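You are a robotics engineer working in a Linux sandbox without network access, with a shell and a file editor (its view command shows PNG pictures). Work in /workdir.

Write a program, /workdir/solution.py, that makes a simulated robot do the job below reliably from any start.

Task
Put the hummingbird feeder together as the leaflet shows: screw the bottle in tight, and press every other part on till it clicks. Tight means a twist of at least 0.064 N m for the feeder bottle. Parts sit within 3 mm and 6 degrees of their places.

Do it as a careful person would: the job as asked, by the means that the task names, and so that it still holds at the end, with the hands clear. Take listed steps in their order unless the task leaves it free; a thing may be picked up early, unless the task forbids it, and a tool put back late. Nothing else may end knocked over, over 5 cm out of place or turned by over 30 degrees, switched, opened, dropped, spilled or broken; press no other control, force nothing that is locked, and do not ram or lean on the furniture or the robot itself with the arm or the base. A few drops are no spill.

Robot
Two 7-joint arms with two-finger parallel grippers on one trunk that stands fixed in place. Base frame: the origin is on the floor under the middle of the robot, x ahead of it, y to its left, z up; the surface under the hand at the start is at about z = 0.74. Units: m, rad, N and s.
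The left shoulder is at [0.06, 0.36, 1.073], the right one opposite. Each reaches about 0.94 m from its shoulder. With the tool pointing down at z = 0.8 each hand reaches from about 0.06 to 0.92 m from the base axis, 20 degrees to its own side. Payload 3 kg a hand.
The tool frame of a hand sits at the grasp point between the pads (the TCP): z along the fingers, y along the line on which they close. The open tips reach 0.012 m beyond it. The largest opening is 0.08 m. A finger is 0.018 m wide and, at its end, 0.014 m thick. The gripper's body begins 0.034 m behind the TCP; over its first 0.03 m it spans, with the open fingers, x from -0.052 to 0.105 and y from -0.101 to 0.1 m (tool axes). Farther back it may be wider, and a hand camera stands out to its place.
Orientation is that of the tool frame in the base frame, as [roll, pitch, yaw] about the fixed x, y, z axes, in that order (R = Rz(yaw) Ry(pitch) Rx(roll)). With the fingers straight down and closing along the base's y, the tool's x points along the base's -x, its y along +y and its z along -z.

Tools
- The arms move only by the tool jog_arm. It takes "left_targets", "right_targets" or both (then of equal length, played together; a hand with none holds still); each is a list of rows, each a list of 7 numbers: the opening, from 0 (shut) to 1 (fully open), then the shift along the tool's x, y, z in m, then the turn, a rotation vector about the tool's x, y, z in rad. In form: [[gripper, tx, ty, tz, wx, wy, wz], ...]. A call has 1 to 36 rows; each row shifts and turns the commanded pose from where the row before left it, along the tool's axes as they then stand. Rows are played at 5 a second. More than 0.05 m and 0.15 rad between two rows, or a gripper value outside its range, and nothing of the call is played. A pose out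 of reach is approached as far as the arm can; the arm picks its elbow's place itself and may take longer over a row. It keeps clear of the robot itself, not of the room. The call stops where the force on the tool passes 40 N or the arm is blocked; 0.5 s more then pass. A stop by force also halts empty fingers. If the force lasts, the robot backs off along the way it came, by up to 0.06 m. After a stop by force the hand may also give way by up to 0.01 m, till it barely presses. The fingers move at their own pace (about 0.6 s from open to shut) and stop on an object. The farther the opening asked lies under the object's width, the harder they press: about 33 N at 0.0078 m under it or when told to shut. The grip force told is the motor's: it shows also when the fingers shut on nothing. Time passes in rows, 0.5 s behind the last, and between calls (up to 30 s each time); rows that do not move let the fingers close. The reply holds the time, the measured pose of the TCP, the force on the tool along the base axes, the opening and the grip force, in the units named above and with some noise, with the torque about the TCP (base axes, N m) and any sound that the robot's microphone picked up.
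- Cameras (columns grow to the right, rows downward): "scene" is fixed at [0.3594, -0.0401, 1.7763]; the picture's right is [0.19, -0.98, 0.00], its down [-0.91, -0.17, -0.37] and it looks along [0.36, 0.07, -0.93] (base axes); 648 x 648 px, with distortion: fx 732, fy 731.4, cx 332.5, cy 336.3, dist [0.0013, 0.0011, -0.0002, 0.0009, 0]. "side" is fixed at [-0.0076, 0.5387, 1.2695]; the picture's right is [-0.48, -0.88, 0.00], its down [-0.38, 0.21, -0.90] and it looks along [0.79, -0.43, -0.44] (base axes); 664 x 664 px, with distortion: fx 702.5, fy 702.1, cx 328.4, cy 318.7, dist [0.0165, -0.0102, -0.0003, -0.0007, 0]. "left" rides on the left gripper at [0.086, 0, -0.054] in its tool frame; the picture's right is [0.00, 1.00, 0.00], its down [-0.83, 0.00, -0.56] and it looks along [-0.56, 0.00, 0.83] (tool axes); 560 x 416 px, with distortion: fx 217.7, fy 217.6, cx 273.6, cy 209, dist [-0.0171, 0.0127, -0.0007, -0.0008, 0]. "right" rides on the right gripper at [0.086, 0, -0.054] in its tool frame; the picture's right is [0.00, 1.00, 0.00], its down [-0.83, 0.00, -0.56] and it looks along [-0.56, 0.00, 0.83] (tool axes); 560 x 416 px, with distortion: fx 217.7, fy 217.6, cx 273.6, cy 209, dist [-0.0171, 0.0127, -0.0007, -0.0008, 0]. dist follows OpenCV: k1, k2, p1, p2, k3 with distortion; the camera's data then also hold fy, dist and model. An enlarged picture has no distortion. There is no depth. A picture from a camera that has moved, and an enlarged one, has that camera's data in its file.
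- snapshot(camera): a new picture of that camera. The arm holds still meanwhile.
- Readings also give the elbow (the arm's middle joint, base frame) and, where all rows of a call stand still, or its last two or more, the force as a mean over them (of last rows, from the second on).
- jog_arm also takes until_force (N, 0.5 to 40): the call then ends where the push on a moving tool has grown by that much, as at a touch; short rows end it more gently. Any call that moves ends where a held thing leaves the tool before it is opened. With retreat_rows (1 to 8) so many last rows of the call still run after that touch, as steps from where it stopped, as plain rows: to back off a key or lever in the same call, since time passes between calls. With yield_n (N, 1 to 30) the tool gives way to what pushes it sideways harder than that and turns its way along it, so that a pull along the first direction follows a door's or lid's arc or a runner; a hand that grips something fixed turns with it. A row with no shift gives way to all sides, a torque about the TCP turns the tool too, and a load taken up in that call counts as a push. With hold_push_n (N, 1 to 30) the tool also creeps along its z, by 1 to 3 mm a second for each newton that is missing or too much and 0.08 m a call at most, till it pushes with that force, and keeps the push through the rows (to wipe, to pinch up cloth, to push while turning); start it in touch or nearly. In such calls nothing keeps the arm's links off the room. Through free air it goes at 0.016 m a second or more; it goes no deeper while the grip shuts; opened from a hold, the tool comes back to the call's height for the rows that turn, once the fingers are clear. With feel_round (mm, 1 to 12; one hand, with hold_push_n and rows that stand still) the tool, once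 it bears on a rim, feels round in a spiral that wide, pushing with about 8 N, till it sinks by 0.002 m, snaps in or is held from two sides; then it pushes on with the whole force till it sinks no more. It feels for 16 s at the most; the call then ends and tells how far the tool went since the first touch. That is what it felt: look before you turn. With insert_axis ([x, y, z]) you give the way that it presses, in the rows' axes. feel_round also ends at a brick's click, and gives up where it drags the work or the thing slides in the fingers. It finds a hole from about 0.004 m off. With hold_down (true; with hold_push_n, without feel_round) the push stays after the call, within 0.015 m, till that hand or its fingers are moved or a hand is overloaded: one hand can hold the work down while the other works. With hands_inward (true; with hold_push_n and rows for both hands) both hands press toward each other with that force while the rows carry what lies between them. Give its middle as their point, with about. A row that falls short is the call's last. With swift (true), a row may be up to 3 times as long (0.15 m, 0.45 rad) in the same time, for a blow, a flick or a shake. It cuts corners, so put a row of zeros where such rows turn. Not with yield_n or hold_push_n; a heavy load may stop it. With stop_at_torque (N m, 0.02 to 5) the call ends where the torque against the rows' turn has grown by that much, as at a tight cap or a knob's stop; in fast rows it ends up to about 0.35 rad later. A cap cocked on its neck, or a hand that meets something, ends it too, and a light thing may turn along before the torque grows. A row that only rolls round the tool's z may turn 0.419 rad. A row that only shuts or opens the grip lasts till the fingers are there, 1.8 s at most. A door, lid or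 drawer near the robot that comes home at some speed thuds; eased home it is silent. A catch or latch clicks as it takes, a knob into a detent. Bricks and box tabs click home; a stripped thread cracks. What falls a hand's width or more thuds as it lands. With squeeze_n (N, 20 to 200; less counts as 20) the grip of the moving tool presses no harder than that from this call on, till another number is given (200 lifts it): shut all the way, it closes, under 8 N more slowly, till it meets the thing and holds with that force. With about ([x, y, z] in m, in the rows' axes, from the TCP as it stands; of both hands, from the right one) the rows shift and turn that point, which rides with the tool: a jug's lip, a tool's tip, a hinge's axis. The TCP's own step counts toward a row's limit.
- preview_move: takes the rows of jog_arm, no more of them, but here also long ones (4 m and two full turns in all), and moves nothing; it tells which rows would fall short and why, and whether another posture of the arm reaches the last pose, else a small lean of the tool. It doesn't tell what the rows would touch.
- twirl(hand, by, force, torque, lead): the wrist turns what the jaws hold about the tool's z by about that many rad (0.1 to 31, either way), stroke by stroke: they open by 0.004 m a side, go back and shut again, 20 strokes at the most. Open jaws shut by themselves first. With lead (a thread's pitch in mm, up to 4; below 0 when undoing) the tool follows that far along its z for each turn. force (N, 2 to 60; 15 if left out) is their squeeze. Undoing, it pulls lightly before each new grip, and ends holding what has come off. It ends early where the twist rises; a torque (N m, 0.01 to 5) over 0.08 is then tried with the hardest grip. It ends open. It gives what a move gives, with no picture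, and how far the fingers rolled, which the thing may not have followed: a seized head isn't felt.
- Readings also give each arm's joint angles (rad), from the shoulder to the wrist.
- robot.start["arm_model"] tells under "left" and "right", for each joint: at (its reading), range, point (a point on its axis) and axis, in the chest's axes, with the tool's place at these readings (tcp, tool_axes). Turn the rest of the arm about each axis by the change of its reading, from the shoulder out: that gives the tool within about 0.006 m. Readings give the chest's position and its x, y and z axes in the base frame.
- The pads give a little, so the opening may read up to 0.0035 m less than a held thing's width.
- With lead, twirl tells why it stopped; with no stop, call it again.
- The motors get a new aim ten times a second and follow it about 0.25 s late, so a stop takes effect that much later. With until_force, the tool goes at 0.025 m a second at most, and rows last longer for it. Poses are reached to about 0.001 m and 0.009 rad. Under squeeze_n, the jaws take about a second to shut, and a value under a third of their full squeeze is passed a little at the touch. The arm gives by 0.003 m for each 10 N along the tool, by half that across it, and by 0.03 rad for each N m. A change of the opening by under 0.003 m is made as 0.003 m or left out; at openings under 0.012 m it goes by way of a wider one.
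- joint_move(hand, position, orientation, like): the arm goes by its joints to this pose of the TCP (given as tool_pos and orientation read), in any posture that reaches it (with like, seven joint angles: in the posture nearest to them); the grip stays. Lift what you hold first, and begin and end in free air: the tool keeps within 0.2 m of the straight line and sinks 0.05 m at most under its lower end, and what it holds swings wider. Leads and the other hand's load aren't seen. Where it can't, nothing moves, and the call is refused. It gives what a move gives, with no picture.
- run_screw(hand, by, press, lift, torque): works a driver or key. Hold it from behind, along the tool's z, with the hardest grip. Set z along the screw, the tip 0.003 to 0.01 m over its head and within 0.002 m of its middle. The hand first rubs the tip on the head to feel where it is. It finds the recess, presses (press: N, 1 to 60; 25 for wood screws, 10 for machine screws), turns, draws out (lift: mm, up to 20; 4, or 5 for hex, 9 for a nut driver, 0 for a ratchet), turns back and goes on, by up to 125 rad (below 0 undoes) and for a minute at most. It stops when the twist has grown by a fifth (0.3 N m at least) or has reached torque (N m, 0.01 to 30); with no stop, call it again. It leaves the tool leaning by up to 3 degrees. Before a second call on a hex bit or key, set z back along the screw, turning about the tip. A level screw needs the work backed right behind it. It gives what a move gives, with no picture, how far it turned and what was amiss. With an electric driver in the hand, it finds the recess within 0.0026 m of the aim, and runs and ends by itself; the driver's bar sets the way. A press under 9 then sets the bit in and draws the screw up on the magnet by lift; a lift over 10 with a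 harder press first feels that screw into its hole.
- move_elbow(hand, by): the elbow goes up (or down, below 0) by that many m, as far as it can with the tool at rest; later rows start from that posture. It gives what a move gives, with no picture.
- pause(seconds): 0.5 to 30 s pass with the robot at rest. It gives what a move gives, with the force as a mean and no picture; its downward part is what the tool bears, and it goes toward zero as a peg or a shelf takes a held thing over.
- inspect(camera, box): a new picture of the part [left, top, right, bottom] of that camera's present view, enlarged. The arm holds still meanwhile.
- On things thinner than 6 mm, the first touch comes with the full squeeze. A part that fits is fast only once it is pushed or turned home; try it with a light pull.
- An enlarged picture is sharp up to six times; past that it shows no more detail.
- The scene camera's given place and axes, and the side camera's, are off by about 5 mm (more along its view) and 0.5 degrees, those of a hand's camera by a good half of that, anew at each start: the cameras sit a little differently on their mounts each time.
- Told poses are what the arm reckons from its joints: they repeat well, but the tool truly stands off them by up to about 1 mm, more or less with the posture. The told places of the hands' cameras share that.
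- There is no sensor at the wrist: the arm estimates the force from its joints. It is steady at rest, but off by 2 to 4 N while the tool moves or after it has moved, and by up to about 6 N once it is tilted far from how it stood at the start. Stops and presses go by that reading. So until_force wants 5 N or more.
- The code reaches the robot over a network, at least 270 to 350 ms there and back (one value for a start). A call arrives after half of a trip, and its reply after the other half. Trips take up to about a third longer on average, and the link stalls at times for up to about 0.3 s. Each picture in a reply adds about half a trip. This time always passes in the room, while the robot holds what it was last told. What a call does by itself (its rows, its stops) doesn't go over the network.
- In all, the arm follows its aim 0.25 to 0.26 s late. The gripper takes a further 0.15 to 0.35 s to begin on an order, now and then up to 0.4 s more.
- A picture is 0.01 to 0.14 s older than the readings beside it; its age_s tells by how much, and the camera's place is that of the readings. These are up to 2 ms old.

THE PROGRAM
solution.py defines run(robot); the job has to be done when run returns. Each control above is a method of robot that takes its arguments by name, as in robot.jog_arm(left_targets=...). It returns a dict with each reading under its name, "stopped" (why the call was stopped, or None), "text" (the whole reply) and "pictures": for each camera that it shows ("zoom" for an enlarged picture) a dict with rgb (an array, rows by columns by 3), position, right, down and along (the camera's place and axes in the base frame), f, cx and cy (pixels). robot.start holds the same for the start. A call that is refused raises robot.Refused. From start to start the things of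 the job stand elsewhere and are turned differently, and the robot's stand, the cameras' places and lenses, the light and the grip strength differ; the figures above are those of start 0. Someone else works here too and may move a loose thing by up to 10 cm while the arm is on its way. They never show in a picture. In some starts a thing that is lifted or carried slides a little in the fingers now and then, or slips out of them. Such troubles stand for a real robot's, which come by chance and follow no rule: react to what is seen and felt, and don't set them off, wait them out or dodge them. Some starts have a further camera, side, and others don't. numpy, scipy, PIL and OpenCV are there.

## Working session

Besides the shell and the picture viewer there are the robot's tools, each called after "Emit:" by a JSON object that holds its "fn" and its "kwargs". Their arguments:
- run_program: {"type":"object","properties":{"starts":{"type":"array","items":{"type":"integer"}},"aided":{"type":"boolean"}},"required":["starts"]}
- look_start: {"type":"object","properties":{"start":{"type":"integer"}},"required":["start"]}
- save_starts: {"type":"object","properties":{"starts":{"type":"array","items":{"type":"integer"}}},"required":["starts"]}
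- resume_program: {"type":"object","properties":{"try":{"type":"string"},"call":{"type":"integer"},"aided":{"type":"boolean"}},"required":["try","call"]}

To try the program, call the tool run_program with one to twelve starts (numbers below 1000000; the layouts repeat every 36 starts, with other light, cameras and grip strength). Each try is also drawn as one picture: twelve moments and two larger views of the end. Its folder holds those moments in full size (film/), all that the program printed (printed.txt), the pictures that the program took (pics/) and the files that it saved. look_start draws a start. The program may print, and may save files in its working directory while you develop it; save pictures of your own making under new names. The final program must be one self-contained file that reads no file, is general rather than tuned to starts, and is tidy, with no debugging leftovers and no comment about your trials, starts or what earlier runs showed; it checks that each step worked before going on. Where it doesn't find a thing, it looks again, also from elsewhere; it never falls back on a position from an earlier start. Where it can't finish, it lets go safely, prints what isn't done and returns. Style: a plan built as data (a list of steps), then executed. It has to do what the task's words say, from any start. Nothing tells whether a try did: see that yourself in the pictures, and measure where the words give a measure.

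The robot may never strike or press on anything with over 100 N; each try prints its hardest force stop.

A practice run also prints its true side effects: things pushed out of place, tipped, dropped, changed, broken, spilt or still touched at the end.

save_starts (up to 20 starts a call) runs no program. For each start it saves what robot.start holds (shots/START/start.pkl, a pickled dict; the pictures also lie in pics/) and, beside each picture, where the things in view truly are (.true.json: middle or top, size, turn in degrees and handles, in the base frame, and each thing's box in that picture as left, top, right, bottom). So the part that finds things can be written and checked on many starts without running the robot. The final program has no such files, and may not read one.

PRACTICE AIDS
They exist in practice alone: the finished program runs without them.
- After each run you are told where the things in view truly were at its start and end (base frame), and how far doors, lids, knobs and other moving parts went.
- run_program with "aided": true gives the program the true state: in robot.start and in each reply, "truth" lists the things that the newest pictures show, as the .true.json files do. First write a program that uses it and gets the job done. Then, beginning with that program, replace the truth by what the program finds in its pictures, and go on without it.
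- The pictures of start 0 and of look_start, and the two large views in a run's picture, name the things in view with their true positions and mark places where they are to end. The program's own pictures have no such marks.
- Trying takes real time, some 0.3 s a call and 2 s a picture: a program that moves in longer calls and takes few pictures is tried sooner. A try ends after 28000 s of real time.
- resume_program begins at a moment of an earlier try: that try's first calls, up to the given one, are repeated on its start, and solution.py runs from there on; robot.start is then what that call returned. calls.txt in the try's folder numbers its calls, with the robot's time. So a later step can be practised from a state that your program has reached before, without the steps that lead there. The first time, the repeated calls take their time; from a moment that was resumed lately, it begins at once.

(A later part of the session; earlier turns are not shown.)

Emit:
{"fn": "run_program", "kwargs": {"starts": [142,143,144,145,146,147,148,149,150,151,152,153]}}

```text
start 142: the program ran to its end; ended at 907 s after 463 calls; force stops 0; side effects: none; picture: runs/047_start142/film.png
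truly, at the start (base frame, m): nectar dish middle [0.784, 0.08, 0.761], turned 91.0 degrees; feeder cover middle [0.802, 0.317, 0.752], turned -157.0 degrees; feeder flower middle [0.709, 0.494, 0.749], turned 134.0 degrees; bee guard middle [0.583, -0.092, 0.748], turned -123.0 degrees; feeder flower middle [0.639, 0.404, 0.749], turned -93.0 degrees; bee guard middle [0.63, -0.092, 0.748], turned -134.0 degrees; feeder flower middle [0.644, -0.002, 0.749], turned 9.0 degrees; bee guard middle [0.708, -0.095, 0.748], turned 154.0 degrees; feeder flower middle [0.562, 0.482, 0.749], turned 16.0 degrees; bee guard middle [0.828, -0.309, 0.748], turned 146.0 degrees; feeder bottle middle [0.772, -0.237, 0.768], turned -73.0 degrees; hanger cap middle [0.614, -0.194, 0.76], turned 38.0 degrees; leaflet middle [1.05, 0.16, 0.873], turned -94.0 degrees; draining peg middle [0.827, -0.15, 0.761], turned -101.0 degrees
truly, at the end (base frame, m): nectar dish middle [0.636, 0.029, 0.761], turned 36.0 degrees; feeder cover middle [0.636, 0.029, 0.77], turned 126.0 degrees; feeder flower middle [0.607, 0.07, 0.776], turned 19.0 degrees; bee guard middle [0.677, 0.059, 0.787], turned -173.0 degrees; feeder flower middle [0.677, 0.059, 0.776], turned -124.0 degrees; bee guard middle [0.607, 0.07, 0.787], turned 126.0 degrees; feeder flower middle [0.666, -0.011, 0.776], turned -125.0 degrees; bee guard middle [0.666, -0.011, 0.787], turned 127.0 degrees; feeder flower middle [0.596, 0.0, 0.776], turned -56.0 degrees; bee guard middle [0.596, 0.0, 0.787], turned 67.0 degrees; feeder bottle middle [0.636, 0.029, 0.843], turned -127.0 degrees; hanger cap middle [0.636, 0.029, 0.929], turned 126.0 degrees
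done: find the parts
done: set the dish where both hands can work
done: press the cover on
done: press flower 1 on
done: press flower 2 on
setback (press flower 3 on): the flower is not as it was
done: press flower 3 on
done: press flower 4 on
done: press bee guard 1 on
done: press bee guard 2 on
done: press bee guard 3 on
done: press bee guard 4 on
done: lay the hanger cap ready
done: stand the bottle on the draining peg
done: set the bottle into the dish
done: screw the bottle tight
done: press the hanger cap on
done: take the hands away
the feeder is together

start 143: the program ran to its end; ended at 807 s after 425 calls; force stops 0; side effects: none; picture: runs/047_start143/film.png
truly, at the start (base frame, m): nectar dish middle [0.781, 0.093, 0.761], turned 172.0 degrees; feeder cover middle [0.671, 0.299, 0.752], turned 178.0 degrees; feeder flower middle [0.614, 0.082, 0.749], turned 132.0 degrees; bee guard middle [0.593, -0.357, 0.748], turned 17.0 degrees; feeder flower middle [0.611, 0.525, 0.749], turned -150.0 degrees; bee guard middle [0.64, -0.077, 0.748], turned 58.0 degrees; feeder flower middle [0.82, 0.33, 0.749], turned 34.0 degrees; bee guard middle [0.624, 0.011, 0.748], turned 68.0 degrees; feeder flower middle [0.548, 0.272, 0.749], turned 113.0 degrees; bee guard middle [0.89, -0.353, 0.748], turned 169.0 degrees; feeder bottle middle [0.578, -0.243, 0.768], turned 168.0 degrees; hanger cap middle [0.657, -0.138, 0.76], turned -128.0 degrees; draining peg middle [0.772, -0.129, 0.761], turned -90.0 degrees
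truly, at the end (base frame, m): nectar dish middle [0.637, 0.049, 0.761], turned 126.0 degrees; feeder cover middle [0.637, 0.049, 0.77], turned 126.0 degrees; feeder flower middle [0.667, 0.009, 0.776], turned 91.0 degrees; bee guard middle [0.608, 0.09, 0.787], turned 6.0 degrees; feeder flower middle [0.597, 0.02, 0.776], turned 92.0 degrees; bee guard middle [0.678, 0.078, 0.787], turned 6.0 degrees; feeder flower middle [0.678, 0.078, 0.776], turned -54.0 degrees; bee guard middle [0.667, 0.009, 0.787], turned 66.0 degrees; feeder flower middle [0.608, 0.09, 0.776], turned 90.0 degrees; bee guard middle [0.597, 0.02, 0.787], turned -176.0 degrees; feeder bottle middle [0.637, 0.049, 0.843], turned -115.0 degrees; hanger cap middle [0.637, 0.049, 0.929], turned -55.0 degrees
done: find the parts
done: set the dish where both hands can work
done: press the cover on
done: press flower 1 on
done: press flower 2 on
done: press flower 3 on
done: press flower 4 on
done: press bee guard 1 on
done: press bee guard 2 on
done: press bee guard 3 on
done: press bee guard 4 on
done: lay the hanger cap ready
done: stand the bottle on the draining peg
done: set the bottle into the dish
done: screw the bottle tight
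done: press the hanger cap on
done: take the hands away
the feeder is together

start 144: the program ran to its end; ended at 830 s after 438 calls; force stops 0; side effects: none; picture: runs/047_start144/film.png
truly, at the start (base frame, m): nectar dish middle [0.801, 0.121, 0.761], turned -84.0 degrees; feeder cover middle [0.757, 0.376, 0.752], turned 157.0 degrees; feeder flower middle [0.569, 0.306, 0.749], turned -42.0 degrees; bee guard middle [0.707, -0.115, 0.748], turned 33.0 degrees; feeder flower middle [0.599, 0.068, 0.749], turned 163.0 degrees; bee guard middle [0.633, -0.251, 0.748], turned -55.0 degrees; feeder flower middle [0.649, 0.191, 0.749], turned 52.0 degrees; bee guard middle [0.67, -0.163, 0.748], turned -17.0 degrees; feeder flower middle [0.556, 0.149, 0.749], turned -37.0 degrees; bee guard middle [0.817, -0.076, 0.748], turned 178.0 degrees; feeder bottle middle [0.88, -0.237, 0.768], turned -130.0 degrees; hanger cap middle [0.812, -0.337, 0.76], turned 121.0 degrees; draining peg middle [0.792, -0.182, 0.761], turned -72.0 degrees
truly, at the end (base frame, m): nectar dish middle [0.645, 0.006, 0.761], turned -146.0 degrees; feeder cover middle [0.645, 0.006, 0.77], turned 124.0 degrees; feeder flower middle [0.603, -0.022, 0.776], turned 163.0 degrees; bee guard middle [0.686, 0.034, 0.787], turned -55.0 degrees; feeder flower middle [0.686, 0.034, 0.776], turned 18.0 degrees; bee guard middle [0.617, 0.047, 0.787], turned -177.0 degrees; feeder flower middle [0.673, -0.036, 0.776], turned 13.0 degrees; bee guard middle [0.673, -0.036, 0.787], turned -116.0 degrees; feeder flower middle [0.617, 0.047, 0.776], turned 15.0 degrees; bee guard middle [0.603, -0.022, 0.787], turned -177.0 degrees; feeder bottle middle [0.645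, 0.006, 0.843], turned -105.0 degrees; hanger cap middle [0.645, 0.006, 0.929], turned 122.0 degrees
done: find the parts
done: set the dish where both hands can work
done: press the cover on
done: press flower 1 on
done: press flower 2 on
done: press flower 3 on
done: press flower 4 on
done: press bee guard 1 on
done: press bee guard 2 on
done: press bee guard 3 on
done: press bee guard 4 on
done: lay the hanger cap ready
done: stand the bottle on the draining peg
done: set the bottle into the dish
done: screw the bottle tight
done: press the hanger cap on
done: take the hands away
the feeder is together

start 145: the program ran to its end; ended at 922 s after 465 calls; force stops 0; side effects: none; picture: runs/047_start145/film.png
truly, at the start (base frame, m): nectar dish middle [0.738, 0.075, 0.761], turned -89.0 degrees; feeder cover middle [0.746, 0.402, 0.752], turned 110.0 degrees; feeder flower middle [0.583, -0.05, 0.749], turned 123.0 degrees; bee guard middle [0.526, 0.114, 0.748], turned 0.0 degrees; feeder flower middle [0.563, 0.074, 0.749], turned 89.0 degrees; bee guard middle [0.631, -0.227, 0.748], turned 99.0 degrees; feeder flower middle [0.585, 0.279, 0.749], turned -15.0 degrees; bee guard middle [0.729, -0.078, 0.748], turned -42.0 degrees; feeder flower middle [0.564, 0.475, 0.749], turned 120.0 degrees; bee guard middle [0.572, -0.182, 0.748], turned 35.0 degrees; feeder bottle middle [0.702, -0.345, 0.768], turned 116.0 degrees; hanger cap middle [0.626, -0.283, 0.76], turned -146.0 degrees; draining peg middle [0.772, -0.179, 0.761], turned -90.0 degrees
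truly, at the end (base frame, m): nectar dish middle [0.636, 0.007, 0.761], turned -146.0 degrees; feeder cover middle [0.636, 0.007, 0.77], turned 35.0 degrees; feeder flower middle [0.677, 0.036, 0.776], turned 16.0 degrees; bee guard middle [0.595, -0.021, 0.787], turned -116.0 degrees; feeder flower middle [0.664, -0.034, 0.776], turned 85.0 degrees; bee guard middle [0.608, 0.048, 0.787], turned 125.0 degrees; feeder flower middle [0.608, 0.048, 0.776], turned 16.0 degrees; bee guard middle [0.664, -0.034, 0.787], turned -56.0 degrees; feeder flower middle [0.595, -0.021, 0.776], turned -51.0 degrees; bee guard middle [0.677, 0.036, 0.787], turned 65.0 degrees; feeder bottle middle [0.636, 0.007, 0.843], turned -114.0 degrees; hanger cap middle [0.636, 0.007, 0.929], turned -52.0 degrees; draining peg middle [0.772, -0.179, 0.761], turned -90.0 degrees
done: find the parts
done: set the dish where both hands can work
done: press the cover on
done: press flower 1 on
done: press flower 2 on
done: press flower 3 on
done: press flower 4 on
done: press bee guard 1 on
done: press bee guard 2 on
done: press bee guard 3 on
done: press bee guard 4 on
done: lay the hanger cap ready
setback (stand the bottle on the draining peg): the bottle is not as it was
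done: stand the bottle on the draining peg
done: set the bottle into the dish
done: screw the bottle tight
done: press the hanger cap on
done: take the hands away
the feeder is together

start 146: the program ran to its end; ended at 811 s after 424 calls; force stops 0; side effects: none; picture: runs/047_start146/film.png
truly, at the start (base frame, m): nectar dish middle [0.722, 0.081, 0.761], turned -90.0 degrees; feeder cover middle [0.697, 0.307, 0.752], turned 31.0 degrees; feeder flower middle [0.566, 0.051, 0.749], turned -110.0 degrees; bee guard middle [0.682, -0.233, 0.748], turned 5.0 degrees; feeder flower middle [0.822, 0.467, 0.749], turned 176.0 degrees; bee guard middle [0.67, -0.156, 0.748], turned -153.0 degrees; feeder flower middle [0.556, 0.347, 0.749], turned 125.0 degrees; bee guard middle [0.628, -0.291, 0.748], turned -130.0 degrees; feeder flower middle [0.635, 0.566, 0.749], turned -93.0 degrees; bee guard middle [0.822, -0.314, 0.748], turned -73.0 degrees; feeder bottle middle [0.648, -0.079, 0.768], turned 36.0 degrees; hanger cap middle [0.582, -0.237, 0.76], turned -177.0 degrees; leaflet middle [0.989, 0.194, 0.873], turned -82.0 degrees; draining peg middle [0.772, -0.129, 0.761], turned -90.0 degrees
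truly, at the end (base frame, m): nectar dish middle [0.636, 0.072, 0.761], turned -141.0 degrees; feeder cover middle [0.636, 0.072, 0.77], turned -51.0 degrees; feeder flower middle [0.667, 0.033, 0.776], turned -123.0 degrees; bee guard middle [0.675, 0.103, 0.787], turned -52.0 degrees; feeder flower middle [0.604, 0.111, 0.776], turned 21.0 degrees; bee guard middle [0.667, 0.033, 0.787], turned -172.0 degrees; feeder flower middle [0.675, 0.103, 0.776], turned 20.0 degrees; bee guard middle [0.604, 0.111, 0.787], turned -173.0 degrees; feeder flower middle [0.597, 0.041, 0.776], turned -126.0 degrees; bee guard middle [0.597, 0.041, 0.787], turned -109.0 degrees; feeder bottle middle [0.636, 0.072, 0.843], turned -100.0 degrees; hanger cap middle [0.636, 0.072, 0.929], turned -47.0 degrees
done: find the parts
done: set the dish where both hands can work
done: press the cover on
done: press flower 1 on
done: press flower 2 on
done: press flower 3 on
done: press flower 4 on
done: press bee guard 1 on
done: press bee guard 2 on
done: press bee guard 3 on
done: press bee guard 4 on
done: lay the hanger cap ready
done: stand the bottle on the draining peg
done: set the bottle into the dish
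done: screw the bottle tight
done: press the hanger cap on
done: take the hands away
the feeder is together

start 147: the program ran to its end; ended at 795 s after 420 calls; force stops 0; side effects: none; picture: runs/047_start147/film.png
truly, at the start (base frame, m): nectar dish middle [0.761, -0.012, 0.761], turned 178.0 degrees; feeder cover middle [0.834, 0.27, 0.752], turned 88.0 degrees; feeder flower middle [0.631, 0.133, 0.749], turned 152.0 degrees; bee guard middle [0.558, -0.106, 0.748], turned 86.0 degrees; feeder flower middle [0.557, 0.066, 0.749], turned 42.0 degrees; bee guard middle [0.819, -0.254, 0.748], turned -6.0 degrees; feeder flower middle [0.711, 0.166, 0.749], turned -172.0 degrees; bee guard middle [0.651, -0.329, 0.748], turned 21.0 degrees; feeder flower middle [0.695, 0.432, 0.749], turned -86.0 degrees; bee guard middle [0.605, -0.264, 0.748], turned -7.0 degrees; feeder bottle middle [0.626, -0.389, 0.768], turned 3.0 degrees; hanger cap middle [0.581, -0.17, 0.76], turned -98.0 degrees; draining peg middle [0.772, -0.179, 0.761], turned -90.0 degrees
truly, at the end (base frame, m): nectar dish middle [0.659, -0.018, 0.761], turned 121.0 degrees; feeder cover middle [0.659, -0.018, 0.77], turned 31.0 degrees; feeder flower middle [0.702, 0.008, 0.776], turned 84.0 degrees; bee guard middle [0.633, 0.025, 0.787], turned 2.0 degrees; feeder flower middle [0.633, 0.025, 0.776], turned 85.0 degrees; bee guard middle [0.702, 0.008, 0.787], turned 61.0 degrees; feeder flower middle [0.685, -0.06, 0.776], turned 156.0 degrees; bee guard middle [0.616, -0.043, 0.787], turned 0.0 degrees; feeder flower middle [0.616, -0.043, 0.776], turned 156.0 degrees; bee guard middle [0.685, -0.06, 0.787], turned 1.0 degrees; feeder bottle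 middle [0.659, -0.018, 0.843], turned -120.0 degrees; hanger cap middle [0.659, -0.018, 0.929], turned -59.0 degrees; draining peg middle [0.772, -0.18, 0.761], turned -90.0 degrees
done: find the parts
done: set the dish where both hands can work
done: press the cover on
done: press flower 1 on
done: press flower 2 on
done: press flower 3 on
done: press flower 4 on
done: press bee guard 1 on
done: press bee guard 2 on
done: press bee guard 3 on
done: press bee guard 4 on
done: lay the hanger cap ready
done: stand the bottle on the draining peg
done: set the bottle into the dish
done: screw the bottle tight
done: press the hanger cap on
done: take the hands away
the feeder is together

start 148: the program ran to its end; ended at 918 s after 477 calls; force stops 0; side effects: none; picture: runs/047_start148/film.png
truly, at the start (base frame, m): nectar dish middle [0.694, -0.14, 0.761], turned -90.0 degrees; feeder cover middle [0.82, 0.083, 0.752], turned -180.0 degrees; feeder flower middle [0.691, 0.247, 0.749], turned 131.0 degrees; bee guard middle [0.618, 0.017, 0.748], turned -58.0 degrees; feeder flower middle [0.672, 0.151, 0.749], turned 35.0 degrees; bee guard middle [0.599, -0.289, 0.748], turned 2.0 degrees; feeder flower middle [0.614, 0.335, 0.749], turned -27.0 degrees; bee guard middle [0.562, -0.122, 0.748], turned 139.0 degrees; feeder flower middle [0.665, 0.069, 0.749], turned -156.0 degrees; bee guard middle [0.702, -0.512, 0.748], turned 27.0 degrees; feeder bottle middle [0.867, -0.227, 0.768], turned -85.0 degrees; hanger cap middle [0.723, -0.42, 0.76], turned -164.0 degrees; draining peg middle [0.772, -0.329, 0.761], turned -90.0 degrees
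truly, at the end (base frame, m): nectar dish middle [0.639, -0.073, 0.761], turned -145.0 degrees; feeder cover middle [0.639, -0.073, 0.77], turned 35.0 degrees; feeder flower middle [0.68, -0.045, 0.776], turned 89.0 degrees; bee guard middle [0.668, -0.114, 0.787], turned -56.0 degrees; feeder flower middle [0.598, -0.102, 0.776], turned -57.0 degrees; bee guard middle [0.61, -0.032, 0.787], turned -57.0 degrees; feeder flower middle [0.61, -0.032, 0.776], turned 17.0 degrees; bee guard middle [0.68, -0.045, 0.787], turned 125.0 degrees; feeder flower middle [0.668, -0.114, 0.776], turned 89.0 degrees; bee guard middle [0.598, -0.102, 0.787], turned 66.0 degrees; feeder bottle middle [0.639, -0.073, 0.843], turned -108.0 degrees; hanger cap middle [0.639, -0.073, 0.929], turned 125.0 degrees; draining peg middle [0.771, -0.329, 0.761], turned -90.0 degrees
done: find the parts
done: set the dish where both hands can work
done: press the cover on
done: press flower 1 on
setback (press flower 2 on): the flower slipped out of the fingers
done: press flower 2 on
done: press flower 3 on
done: press flower 4 on
done: press bee guard 1 on
done: press bee guard 2 on
done: press bee guard 3 on
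done: press bee guard 4 on
done: lay the hanger cap ready
done: stand the bottle on the draining peg
done: set the bottle into the dish
done: screw the bottle tight
done: press the hanger cap on
done: take the hands away
the feeder is together

start 149: the program ran to its end; ended at 756 s after 425 calls; force stops 0; side effects: none; picture: runs/047_start149/film.png
truly, at the start (base frame, m): nectar dish middle [0.605, -0.441, 0.761], turned 154.0 degrees; feeder cover middle [0.839, -0.317, 0.752], turned -146.0 degrees; feeder flower middle [0.662, -0.16, 0.749], turned 45.0 degrees; bee guard middle [0.617, -0.216, 0.748], turned 89.0 degrees; feeder flower middle [0.518, -0.294, 0.749], turned -136.0 degrees; bee guard middle [0.273, -0.586, 0.748], turned -129.0 degrees; feeder flower middle [0.81, -0.08, 0.749], turned 50.0 degrees; bee guard middle [0.337, -0.714, 0.748], turned -70.0 degrees; feeder flower middle [0.747, -0.188, 0.749], turned 85.0 degrees; bee guard middle [0.443, -0.329, 0.748], turned -152.0 degrees; feeder bottle middle [0.277, -0.661, 0.768], turned -106.0 degrees; hanger cap middle [0.527, -0.709, 0.76], turned 149.0 degrees; draining peg middle [0.49, -0.601, 0.761], turned -135.0 degrees
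truly, at the end (base frame, m): nectar dish middle [0.61, -0.444, 0.761], turned 88.0 degrees; feeder cover middle [0.61, -0.444, 0.77], turned 178.0 degrees; feeder flower middle [0.608, -0.494, 0.776], turned -86.0 degrees; bee guard middle [0.66, -0.445, 0.787], turned 88.0 degrees; feeder flower middle [0.66, -0.445, 0.776], turned -162.0 degrees; bee guard middle [0.56, -0.442, 0.787], turned -152.0 degrees; feeder flower middle [0.56, -0.442, 0.776], turned -20.0 degrees; bee guard middle [0.611, -0.394, 0.787], turned -117.0 degrees; feeder flower middle [0.611, -0.394, 0.776], turned -21.0 degrees; bee guard middle [0.608, -0.494, 0.787], turned 90.0 degrees; feeder bottle middle [0.61, -0.444, 0.843], turned -163.0 degrees; hanger cap middle [0.61, -0.444, 0.929], turned 88.0 degrees; draining peg middle [0.49, -0.601, 0.761], turned -135.0 degrees
done: find the parts
done: set the dish where both hands can work
done: press the cover on
done: press flower 1 on
done: press flower 2 on
done: press flower 3 on
done: press flower 4 on
done: press bee guard 1 on
done: press bee guard 2 on
done: press bee guard 3 on
done: press bee guard 4 on
done: lay the hanger cap ready
done: stand the bottle on the draining peg
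done: set the bottle into the dish
done: screw the bottle tight
done: press the hanger cap on
done: take the hands away
the feeder is together

start 150: the program ran to its end; ended at 852 s after 446 calls; force stops 0; side effects: none; picture: runs/047_start150/film.png
truly, at the start (base frame, m): nectar dish middle [0.736, -0.063, 0.761], turned -89.0 degrees; feeder cover middle [0.71, 0.165, 0.752], turned 4.0 degrees; feeder flower middle [0.72, 0.345, 0.749], turned 134.0 degrees; bee guard middle [0.567, -0.052, 0.748], turned 89.0 degrees; feeder flower middle [0.577, 0.115, 0.749], turned -5.0 degrees; bee guard middle [0.626, -0.226, 0.748], turned -87.0 degrees; feeder flower middle [0.609, 0.383, 0.749], turned -98.0 degrees; bee guard middle [0.675, -0.314, 0.748], turned 27.0 degrees; feeder flower middle [0.583, 0.257, 0.749], turned 12.0 degrees; bee guard middle [0.652, -0.458, 0.748], turned 38.0 degrees; feeder bottle middle [0.79, -0.329, 0.768], turned -172.0 degrees; hanger cap middle [0.573, -0.241, 0.76], turned -37.0 degrees; draining peg middle [0.768, -0.238, 0.761], turned -61.0 degrees
truly, at the end (base frame, m): nectar dish middle [0.661, -0.052, 0.761], turned -152.0 degrees; feeder cover middle [0.661, -0.052, 0.77], turned -152.0 degrees; feeder flower middle [0.685, -0.095, 0.776], turned 10.0 degrees; bee guard middle [0.685, -0.095, 0.787], turned 59.0 degrees; feeder flower middle [0.705, -0.028, 0.776], turned -67.0 degrees; bee guard middle [0.705, -0.028, 0.787], turned -121.0 degrees; feeder flower middle [0.617, -0.075, 0.776], turned -133.0 degrees; bee guard middle [0.638, -0.008, 0.787], turned -2.0 degrees; feeder flower middle [0.638, -0.008, 0.776], turned -134.0 degrees; bee guard middle [0.617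, -0.075, 0.787], turned -3.0 degrees; feeder bottle middle [0.661, -0.052, 0.843], turned -110.0 degrees; hanger cap middle [0.661, -0.052, 0.929], turned -58.0 degrees; draining peg middle [0.768, -0.236, 0.761], turned -61.0 degrees
done: find the parts
done: set the dish where both hands can work
done: press the cover on
done: press flower 1 on
done: press flower 2 on
done: press flower 3 on
setback (press flower 4 on): the fingers did not close on the flower
setback (press flower 4 on): the flower is not as it was
done: press flower 4 on
done: press bee guard 1 on
done: press bee guard 2 on
done: press bee guard 3 on
done: press bee guard 4 on
done: lay the hanger cap ready
done: stand the bottle on the draining peg
done: set the bottle into the dish
done: screw the bottle tight
done: press the hanger cap on
done: take the hands away
the feeder is together

start 151: the program ran to its end; ended at 911 s after 460 calls; force stops 0; side effects: none; picture: runs/047_start151/film.png
truly, at the start (base frame, m): nectar dish middle [0.755, 0.149, 0.761], turned -96.0 degrees; feeder cover middle [0.761, 0.374, 0.752], turned -168.0 degrees; feeder flower middle [0.59, 0.178, 0.749], turned 94.0 degrees; bee guard middle [0.597, -0.264, 0.748], turned 0.0 degrees; feeder flower middle [0.579, -0.011, 0.749], turned 113.0 degrees; bee guard middle [0.643, -0.097, 0.748], turned 35.0 degrees; feeder flower middle [0.594, 0.459, 0.749], turned 163.0 degrees; bee guard middle [0.594, -0.379, 0.748], turned -17.0 degrees; feeder flower middle [0.701, 0.566, 0.749], turned 24.0 degrees; bee guard middle [0.59, 0.127, 0.748], turned -166.0 degrees; feeder bottle middle [0.623, -0.3, 0.768], turned -153.0 degrees; hanger cap middle [0.573, -0.118, 0.76],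 turned -176.0 degrees; draining peg middle [0.772, -0.129, 0.761], turned -90.0 degrees
truly, at the end (base frame, m): nectar dish middle [0.637, 0.009, 0.761], turned -146.0 degrees; feeder cover middle [0.637, 0.009, 0.77], turned 124.0 degrees; feeder flower middle [0.664, -0.032, 0.776], turned 89.0 degrees; bee guard middle [0.595, -0.019, 0.787], turned 65.0 degrees; feeder flower middle [0.678, 0.037, 0.776], turned 16.0 degrees; bee guard middle [0.678, 0.037, 0.787], turned 64.0 degrees; feeder flower middle [0.609, 0.051, 0.776], turned 159.0 degrees; bee guard middle [0.609, 0.051, 0.787], turned -115.0 degrees; feeder flower middle [0.595, -0.019, 0.776], turned -57.0 degrees; bee guard middle [0.664, -0.032, 0.787], turned 3.0 degrees; feeder bottle middle [0.637, 0.009, 0.843], turned -117.0 degrees; hanger cap middle [0.637, 0.009, 0.929], turned 122.0 degrees
done: find the parts
done: set the dish where both hands can work
done: press the cover on
done: press flower 1 on
done: press flower 2 on
done: press flower 3 on
done: press flower 4 on
done: press bee guard 1 on
done: press bee guard 2 on
done: press bee guard 3 on
done: press bee guard 4 on
done: lay the hanger cap ready
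done: stand the bottle on the draining peg
done: set the bottle into the dish
done: screw the bottle tight
done: press the hanger cap on
done: take the hands away
the feeder is together

start 152: the program ran to its end; ended at 741 s after 394 calls; force stops 0; side effects: none; picture: runs/047_start152/film.png
truly, at the start (base frame, m): nectar dish middle [0.73, 0.028, 0.761], turned -89.0 degrees; feeder cover middle [0.907, 0.275, 0.752], turned 176.0 degrees; feeder flower middle [0.73, 0.266, 0.749], turned 94.0 degrees; bee guard middle [0.777, 0.212, 0.748], turned -79.0 degrees; feeder flower middle [0.544, 0.024, 0.749], turned -155.0 degrees; bee guard middle [0.545, 0.132, 0.748], turned 74.0 degrees; feeder flower middle [0.63, 0.263, 0.749], turned 110.0 degrees; bee guard middle [0.663, -0.401, 0.748], turned -68.0 degrees; feeder flower middle [0.66, 0.326, 0.749], turned -157.0 degrees; bee guard middle [0.643, -0.358, 0.748], turned -56.0 degrees; feeder bottle middle [0.596, -0.218, 0.768], turned -134.0 degrees; hanger cap middle [0.855, -0.2, 0.76], turned 11.0 degrees; draining peg middle [0.772, -0.179, 0.761], turned -90.0 degrees
truly, at the end (base frame, m): nectar dish middle [0.67, -0.03, 0.761], turned -152.0 degrees; feeder cover middle [0.67, -0.03, 0.77], turned -61.0 degrees; feeder flower middle [0.646, 0.014, 0.776], turned 151.0 degrees; bee guard middle [0.694, -0.074, 0.787], turned 178.0 degrees; feeder flower middle [0.626, -0.054, 0.776], turned 85.0 degrees; bee guard middle [0.626, -0.054, 0.787], turned 59.0 degrees; feeder flower middle [0.714, -0.006, 0.776], turned -60.0 degrees; bee guard middle [0.646, 0.014, 0.787], turned -180.0 degrees; feeder flower middle [0.694, -0.074, 0.776], turned 153.0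 degrees; bee guard middle [0.714, -0.006, 0.787], turned -119.0 degrees; feeder bottle middle [0.67, -0.03, 0.843], turned -122.0 degrees; hanger cap middle [0.67, -0.03, 0.929], turned -60.0 degrees; draining peg middle [0.772, -0.179, 0.761], turned -90.0 degrees
done: find the parts
done: set the dish where both hands can work
done: press the cover on
done: press flower 1 on
done: press flower 2 on
done: press flower 3 on
done: press flower 4 on
done: press bee guard 1 on
done: press bee guard 2 on
done: press bee guard 3 on
done: press bee guard 4 on
done: lay the hanger cap ready
done: stand the bottle on the draining peg
done: set the bottle into the dish
done: screw the bottle tight
done: press the hanger cap on
done: take the hands away
the feeder is together

start 153: the program ran to its end; ended at 828 s after 439 calls; force stops 0; side effects: none; picture: runs/047_start153/film.png
truly, at the start (base frame, m): nectar dish middle [0.558, -0.418, 0.761], turned -139.0 degrees; feeder cover middle [0.774, -0.32, 0.752], turned -63.0 degrees; feeder flower middle [0.588, -0.208, 0.749], turned -89.0 degrees; bee guard middle [0.346, -0.473, 0.748], turned -18.0 degrees; feeder flower middle [0.695, -0.215, 0.749], turned -77.0 degrees; bee guard middle [0.662, -0.537, 0.748], turned 128.0 degrees; feeder flower middle [0.868, -0.09, 0.749], turned 79.0 degrees; bee guard middle [0.362, -0.42, 0.748], turned -92.0 degrees; feeder flower middle [0.725, -0.115, 0.749], turned -67.0 degrees; bee guard middle [0.322, -0.59, 0.748], turned -169.0 degrees; feeder bottle middle [0.442, -0.588, 0.768], turned 110.0 degrees; hanger cap middle [0.359, -0.68, 0.76], turned 62.0 degrees; draining peg middle [0.53, -0.656, 0.761], turned -153.0 degrees
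truly, at the end (base frame, m): nectar dish middle [0.562, -0.42, 0.761], turned 170.0 degrees; feeder cover middle [0.562, -0.42, 0.77], turned -9.0 degrees; feeder flower middle [0.57, -0.37, 0.776], turned 135.0 degrees; bee guard middle [0.513, -0.412, 0.787], turned -9.0 degrees; feeder flower middle [0.612, -0.428, 0.776], turned -155.0 degrees; bee guard middle [0.612, -0.428, 0.787], turned 171.0 degrees; feeder flower middle [0.554, -0.469, 0.776], turned -152.0 degrees; bee guard middle [0.554, -0.469, 0.787], turned 171.0 degrees; feeder flower middle [0.513, -0.412, 0.776], turned -83.0 degrees; bee guard middle [0.57, -0.37, 0.787], turned -130.0 degrees; feeder bottle middle [0.562, -0.42, 0.843], turned -161.0 degrees; hanger cap middle [0.562, -0.42, 0.929], turned 171.0 degrees; draining peg middle [0.529, -0.66, 0.761], turned -153.0 degrees; leaflet middle [0.784, -0.675, 0.873], turned -135.0 degrees
done: find the parts
done: set the dish where both hands can work
setback (press the cover on): the fingers met something on the way to the cover
done: press the cover on
done: press flower 1 on
done: press flower 2 on
done: press flower 3 on
done: press flower 4 on
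done: press bee guard 1 on
done: press bee guard 2 on
done: press bee guard 3 on
done: press bee guard 4 on
done: lay the hanger cap ready
done: stand the bottle on the draining peg
done: set the bottle into the dish
done: screw the bottle tight
done: press the hanger cap on
done: take the hands away
the feeder is together
```

```bash
cd /workdir && cmp solution.py runs/047_start153/solution.py && echo "solution.py is the tested file"; for r in runs/045_*; do echo $r; grep -B4 "dish followed" $r/log.txt | grep "hold_push_n': 11\|dish followed" | tail -4 | sed 's/.* tz \([-0-9.]*\) .*/tz \1/; s/.*dish followed/followed/' | tr '\n' ' '; echo; done; python - <<'E'
from PIL import Image
import glob
W=400
sheet=Image.new('RGB',(4*W,3*W))
for i,s in enumerate(range(142,154)):
    im=Image.open(sorted(glob.glob(f'runs/047_start{s}/film/11_*'))[0]).convert('RGB').crop((120,0,520,400))
    sheet.paste(im,((i%4)*W,(i//4)*W))
sheet.save('/tmp/ends047.png')
E
sed -n 1,22p solution.py; grep -n -i "start [0-9]\|trial\|earlier\|debug\|TODO" solution.py
```

```text
solution.py is the tested file
runs/045_start120
tz 0.12 followed -0.00 z 0.8944 tz 0.07 followed 0.61 z 0.8978 
runs/045_start122
tz 0.1 followed 0.00 z 0.8946 tz 0.16 followed 0.76 z 0.8979 
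runs/045_start130
tz 0.2 followed 0.01 z 0.8952 tz 0.27 followed 0.82 z 0.8991 
runs/045_start137
tz 0.16 followed 0.00 z 0.8956 tz 0.3 followed 0.70 z 0.8976 
runs/045_start173
tz 0.35 followed 0.00 z 0.8949 tz 0.39 followed 0.84 z 0.8980 
runs/045_start65
tz -0.03 followed 0.00 z 0.8953 tz 0.02 followed 0.73 z 0.8978 
"""Puts the hummingbird feeder together in the leaflet's order.

The hand cameras find the parts by colour and measure them by their outlines. The job is a list of
steps (make_plan) that run() carries out one by one; a step that fails is tried again after a new look.
Poses are 4 x 4 matrices in the base frame, in metres.
"""
import re
from dataclasses import dataclass, field, replace

import cv2
import numpy as np
from scipy import ndimage
from scipy.optimize import differential_evolution
from scipy.spatial.distance import cdist
from scipy.spatial.transform import Rotation

TABLE = 0.74
QUARTER = np.pi / 2
UP = np.array([0.0, 0.0, 1.0])


class Setback(Exception):
```

View /tmp/ends047.png

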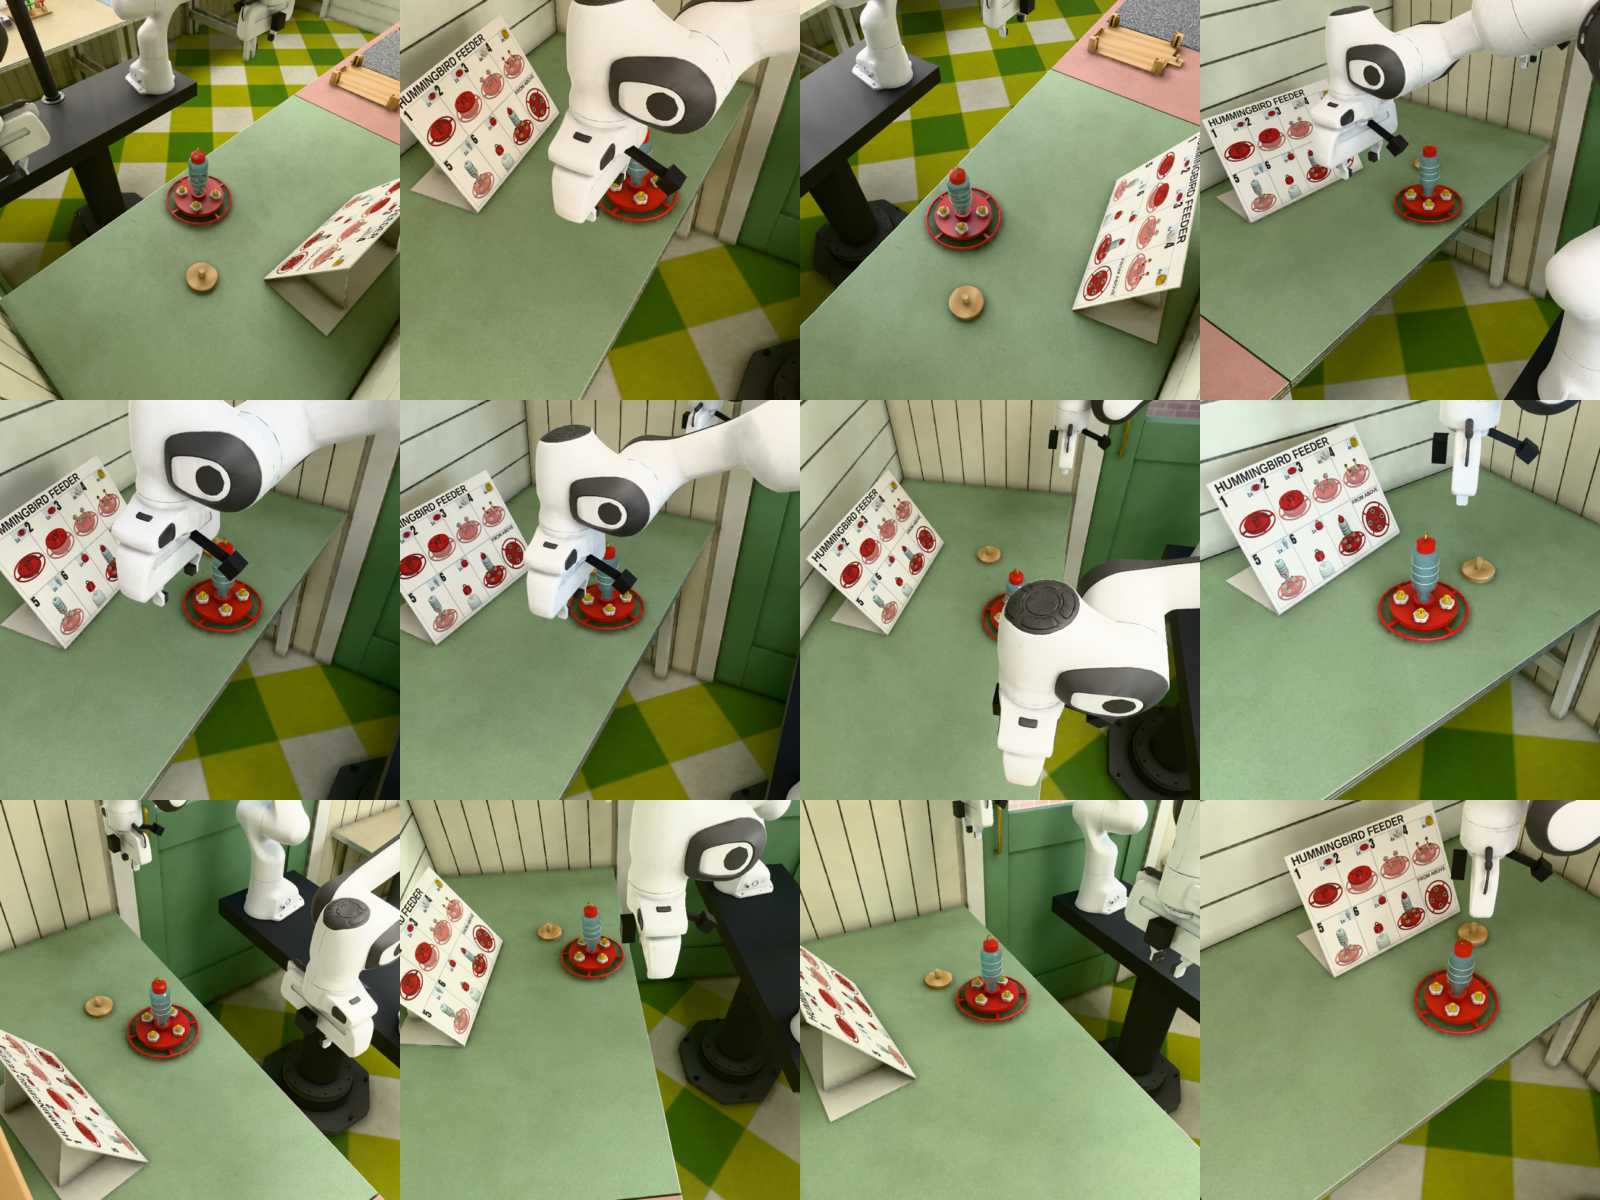

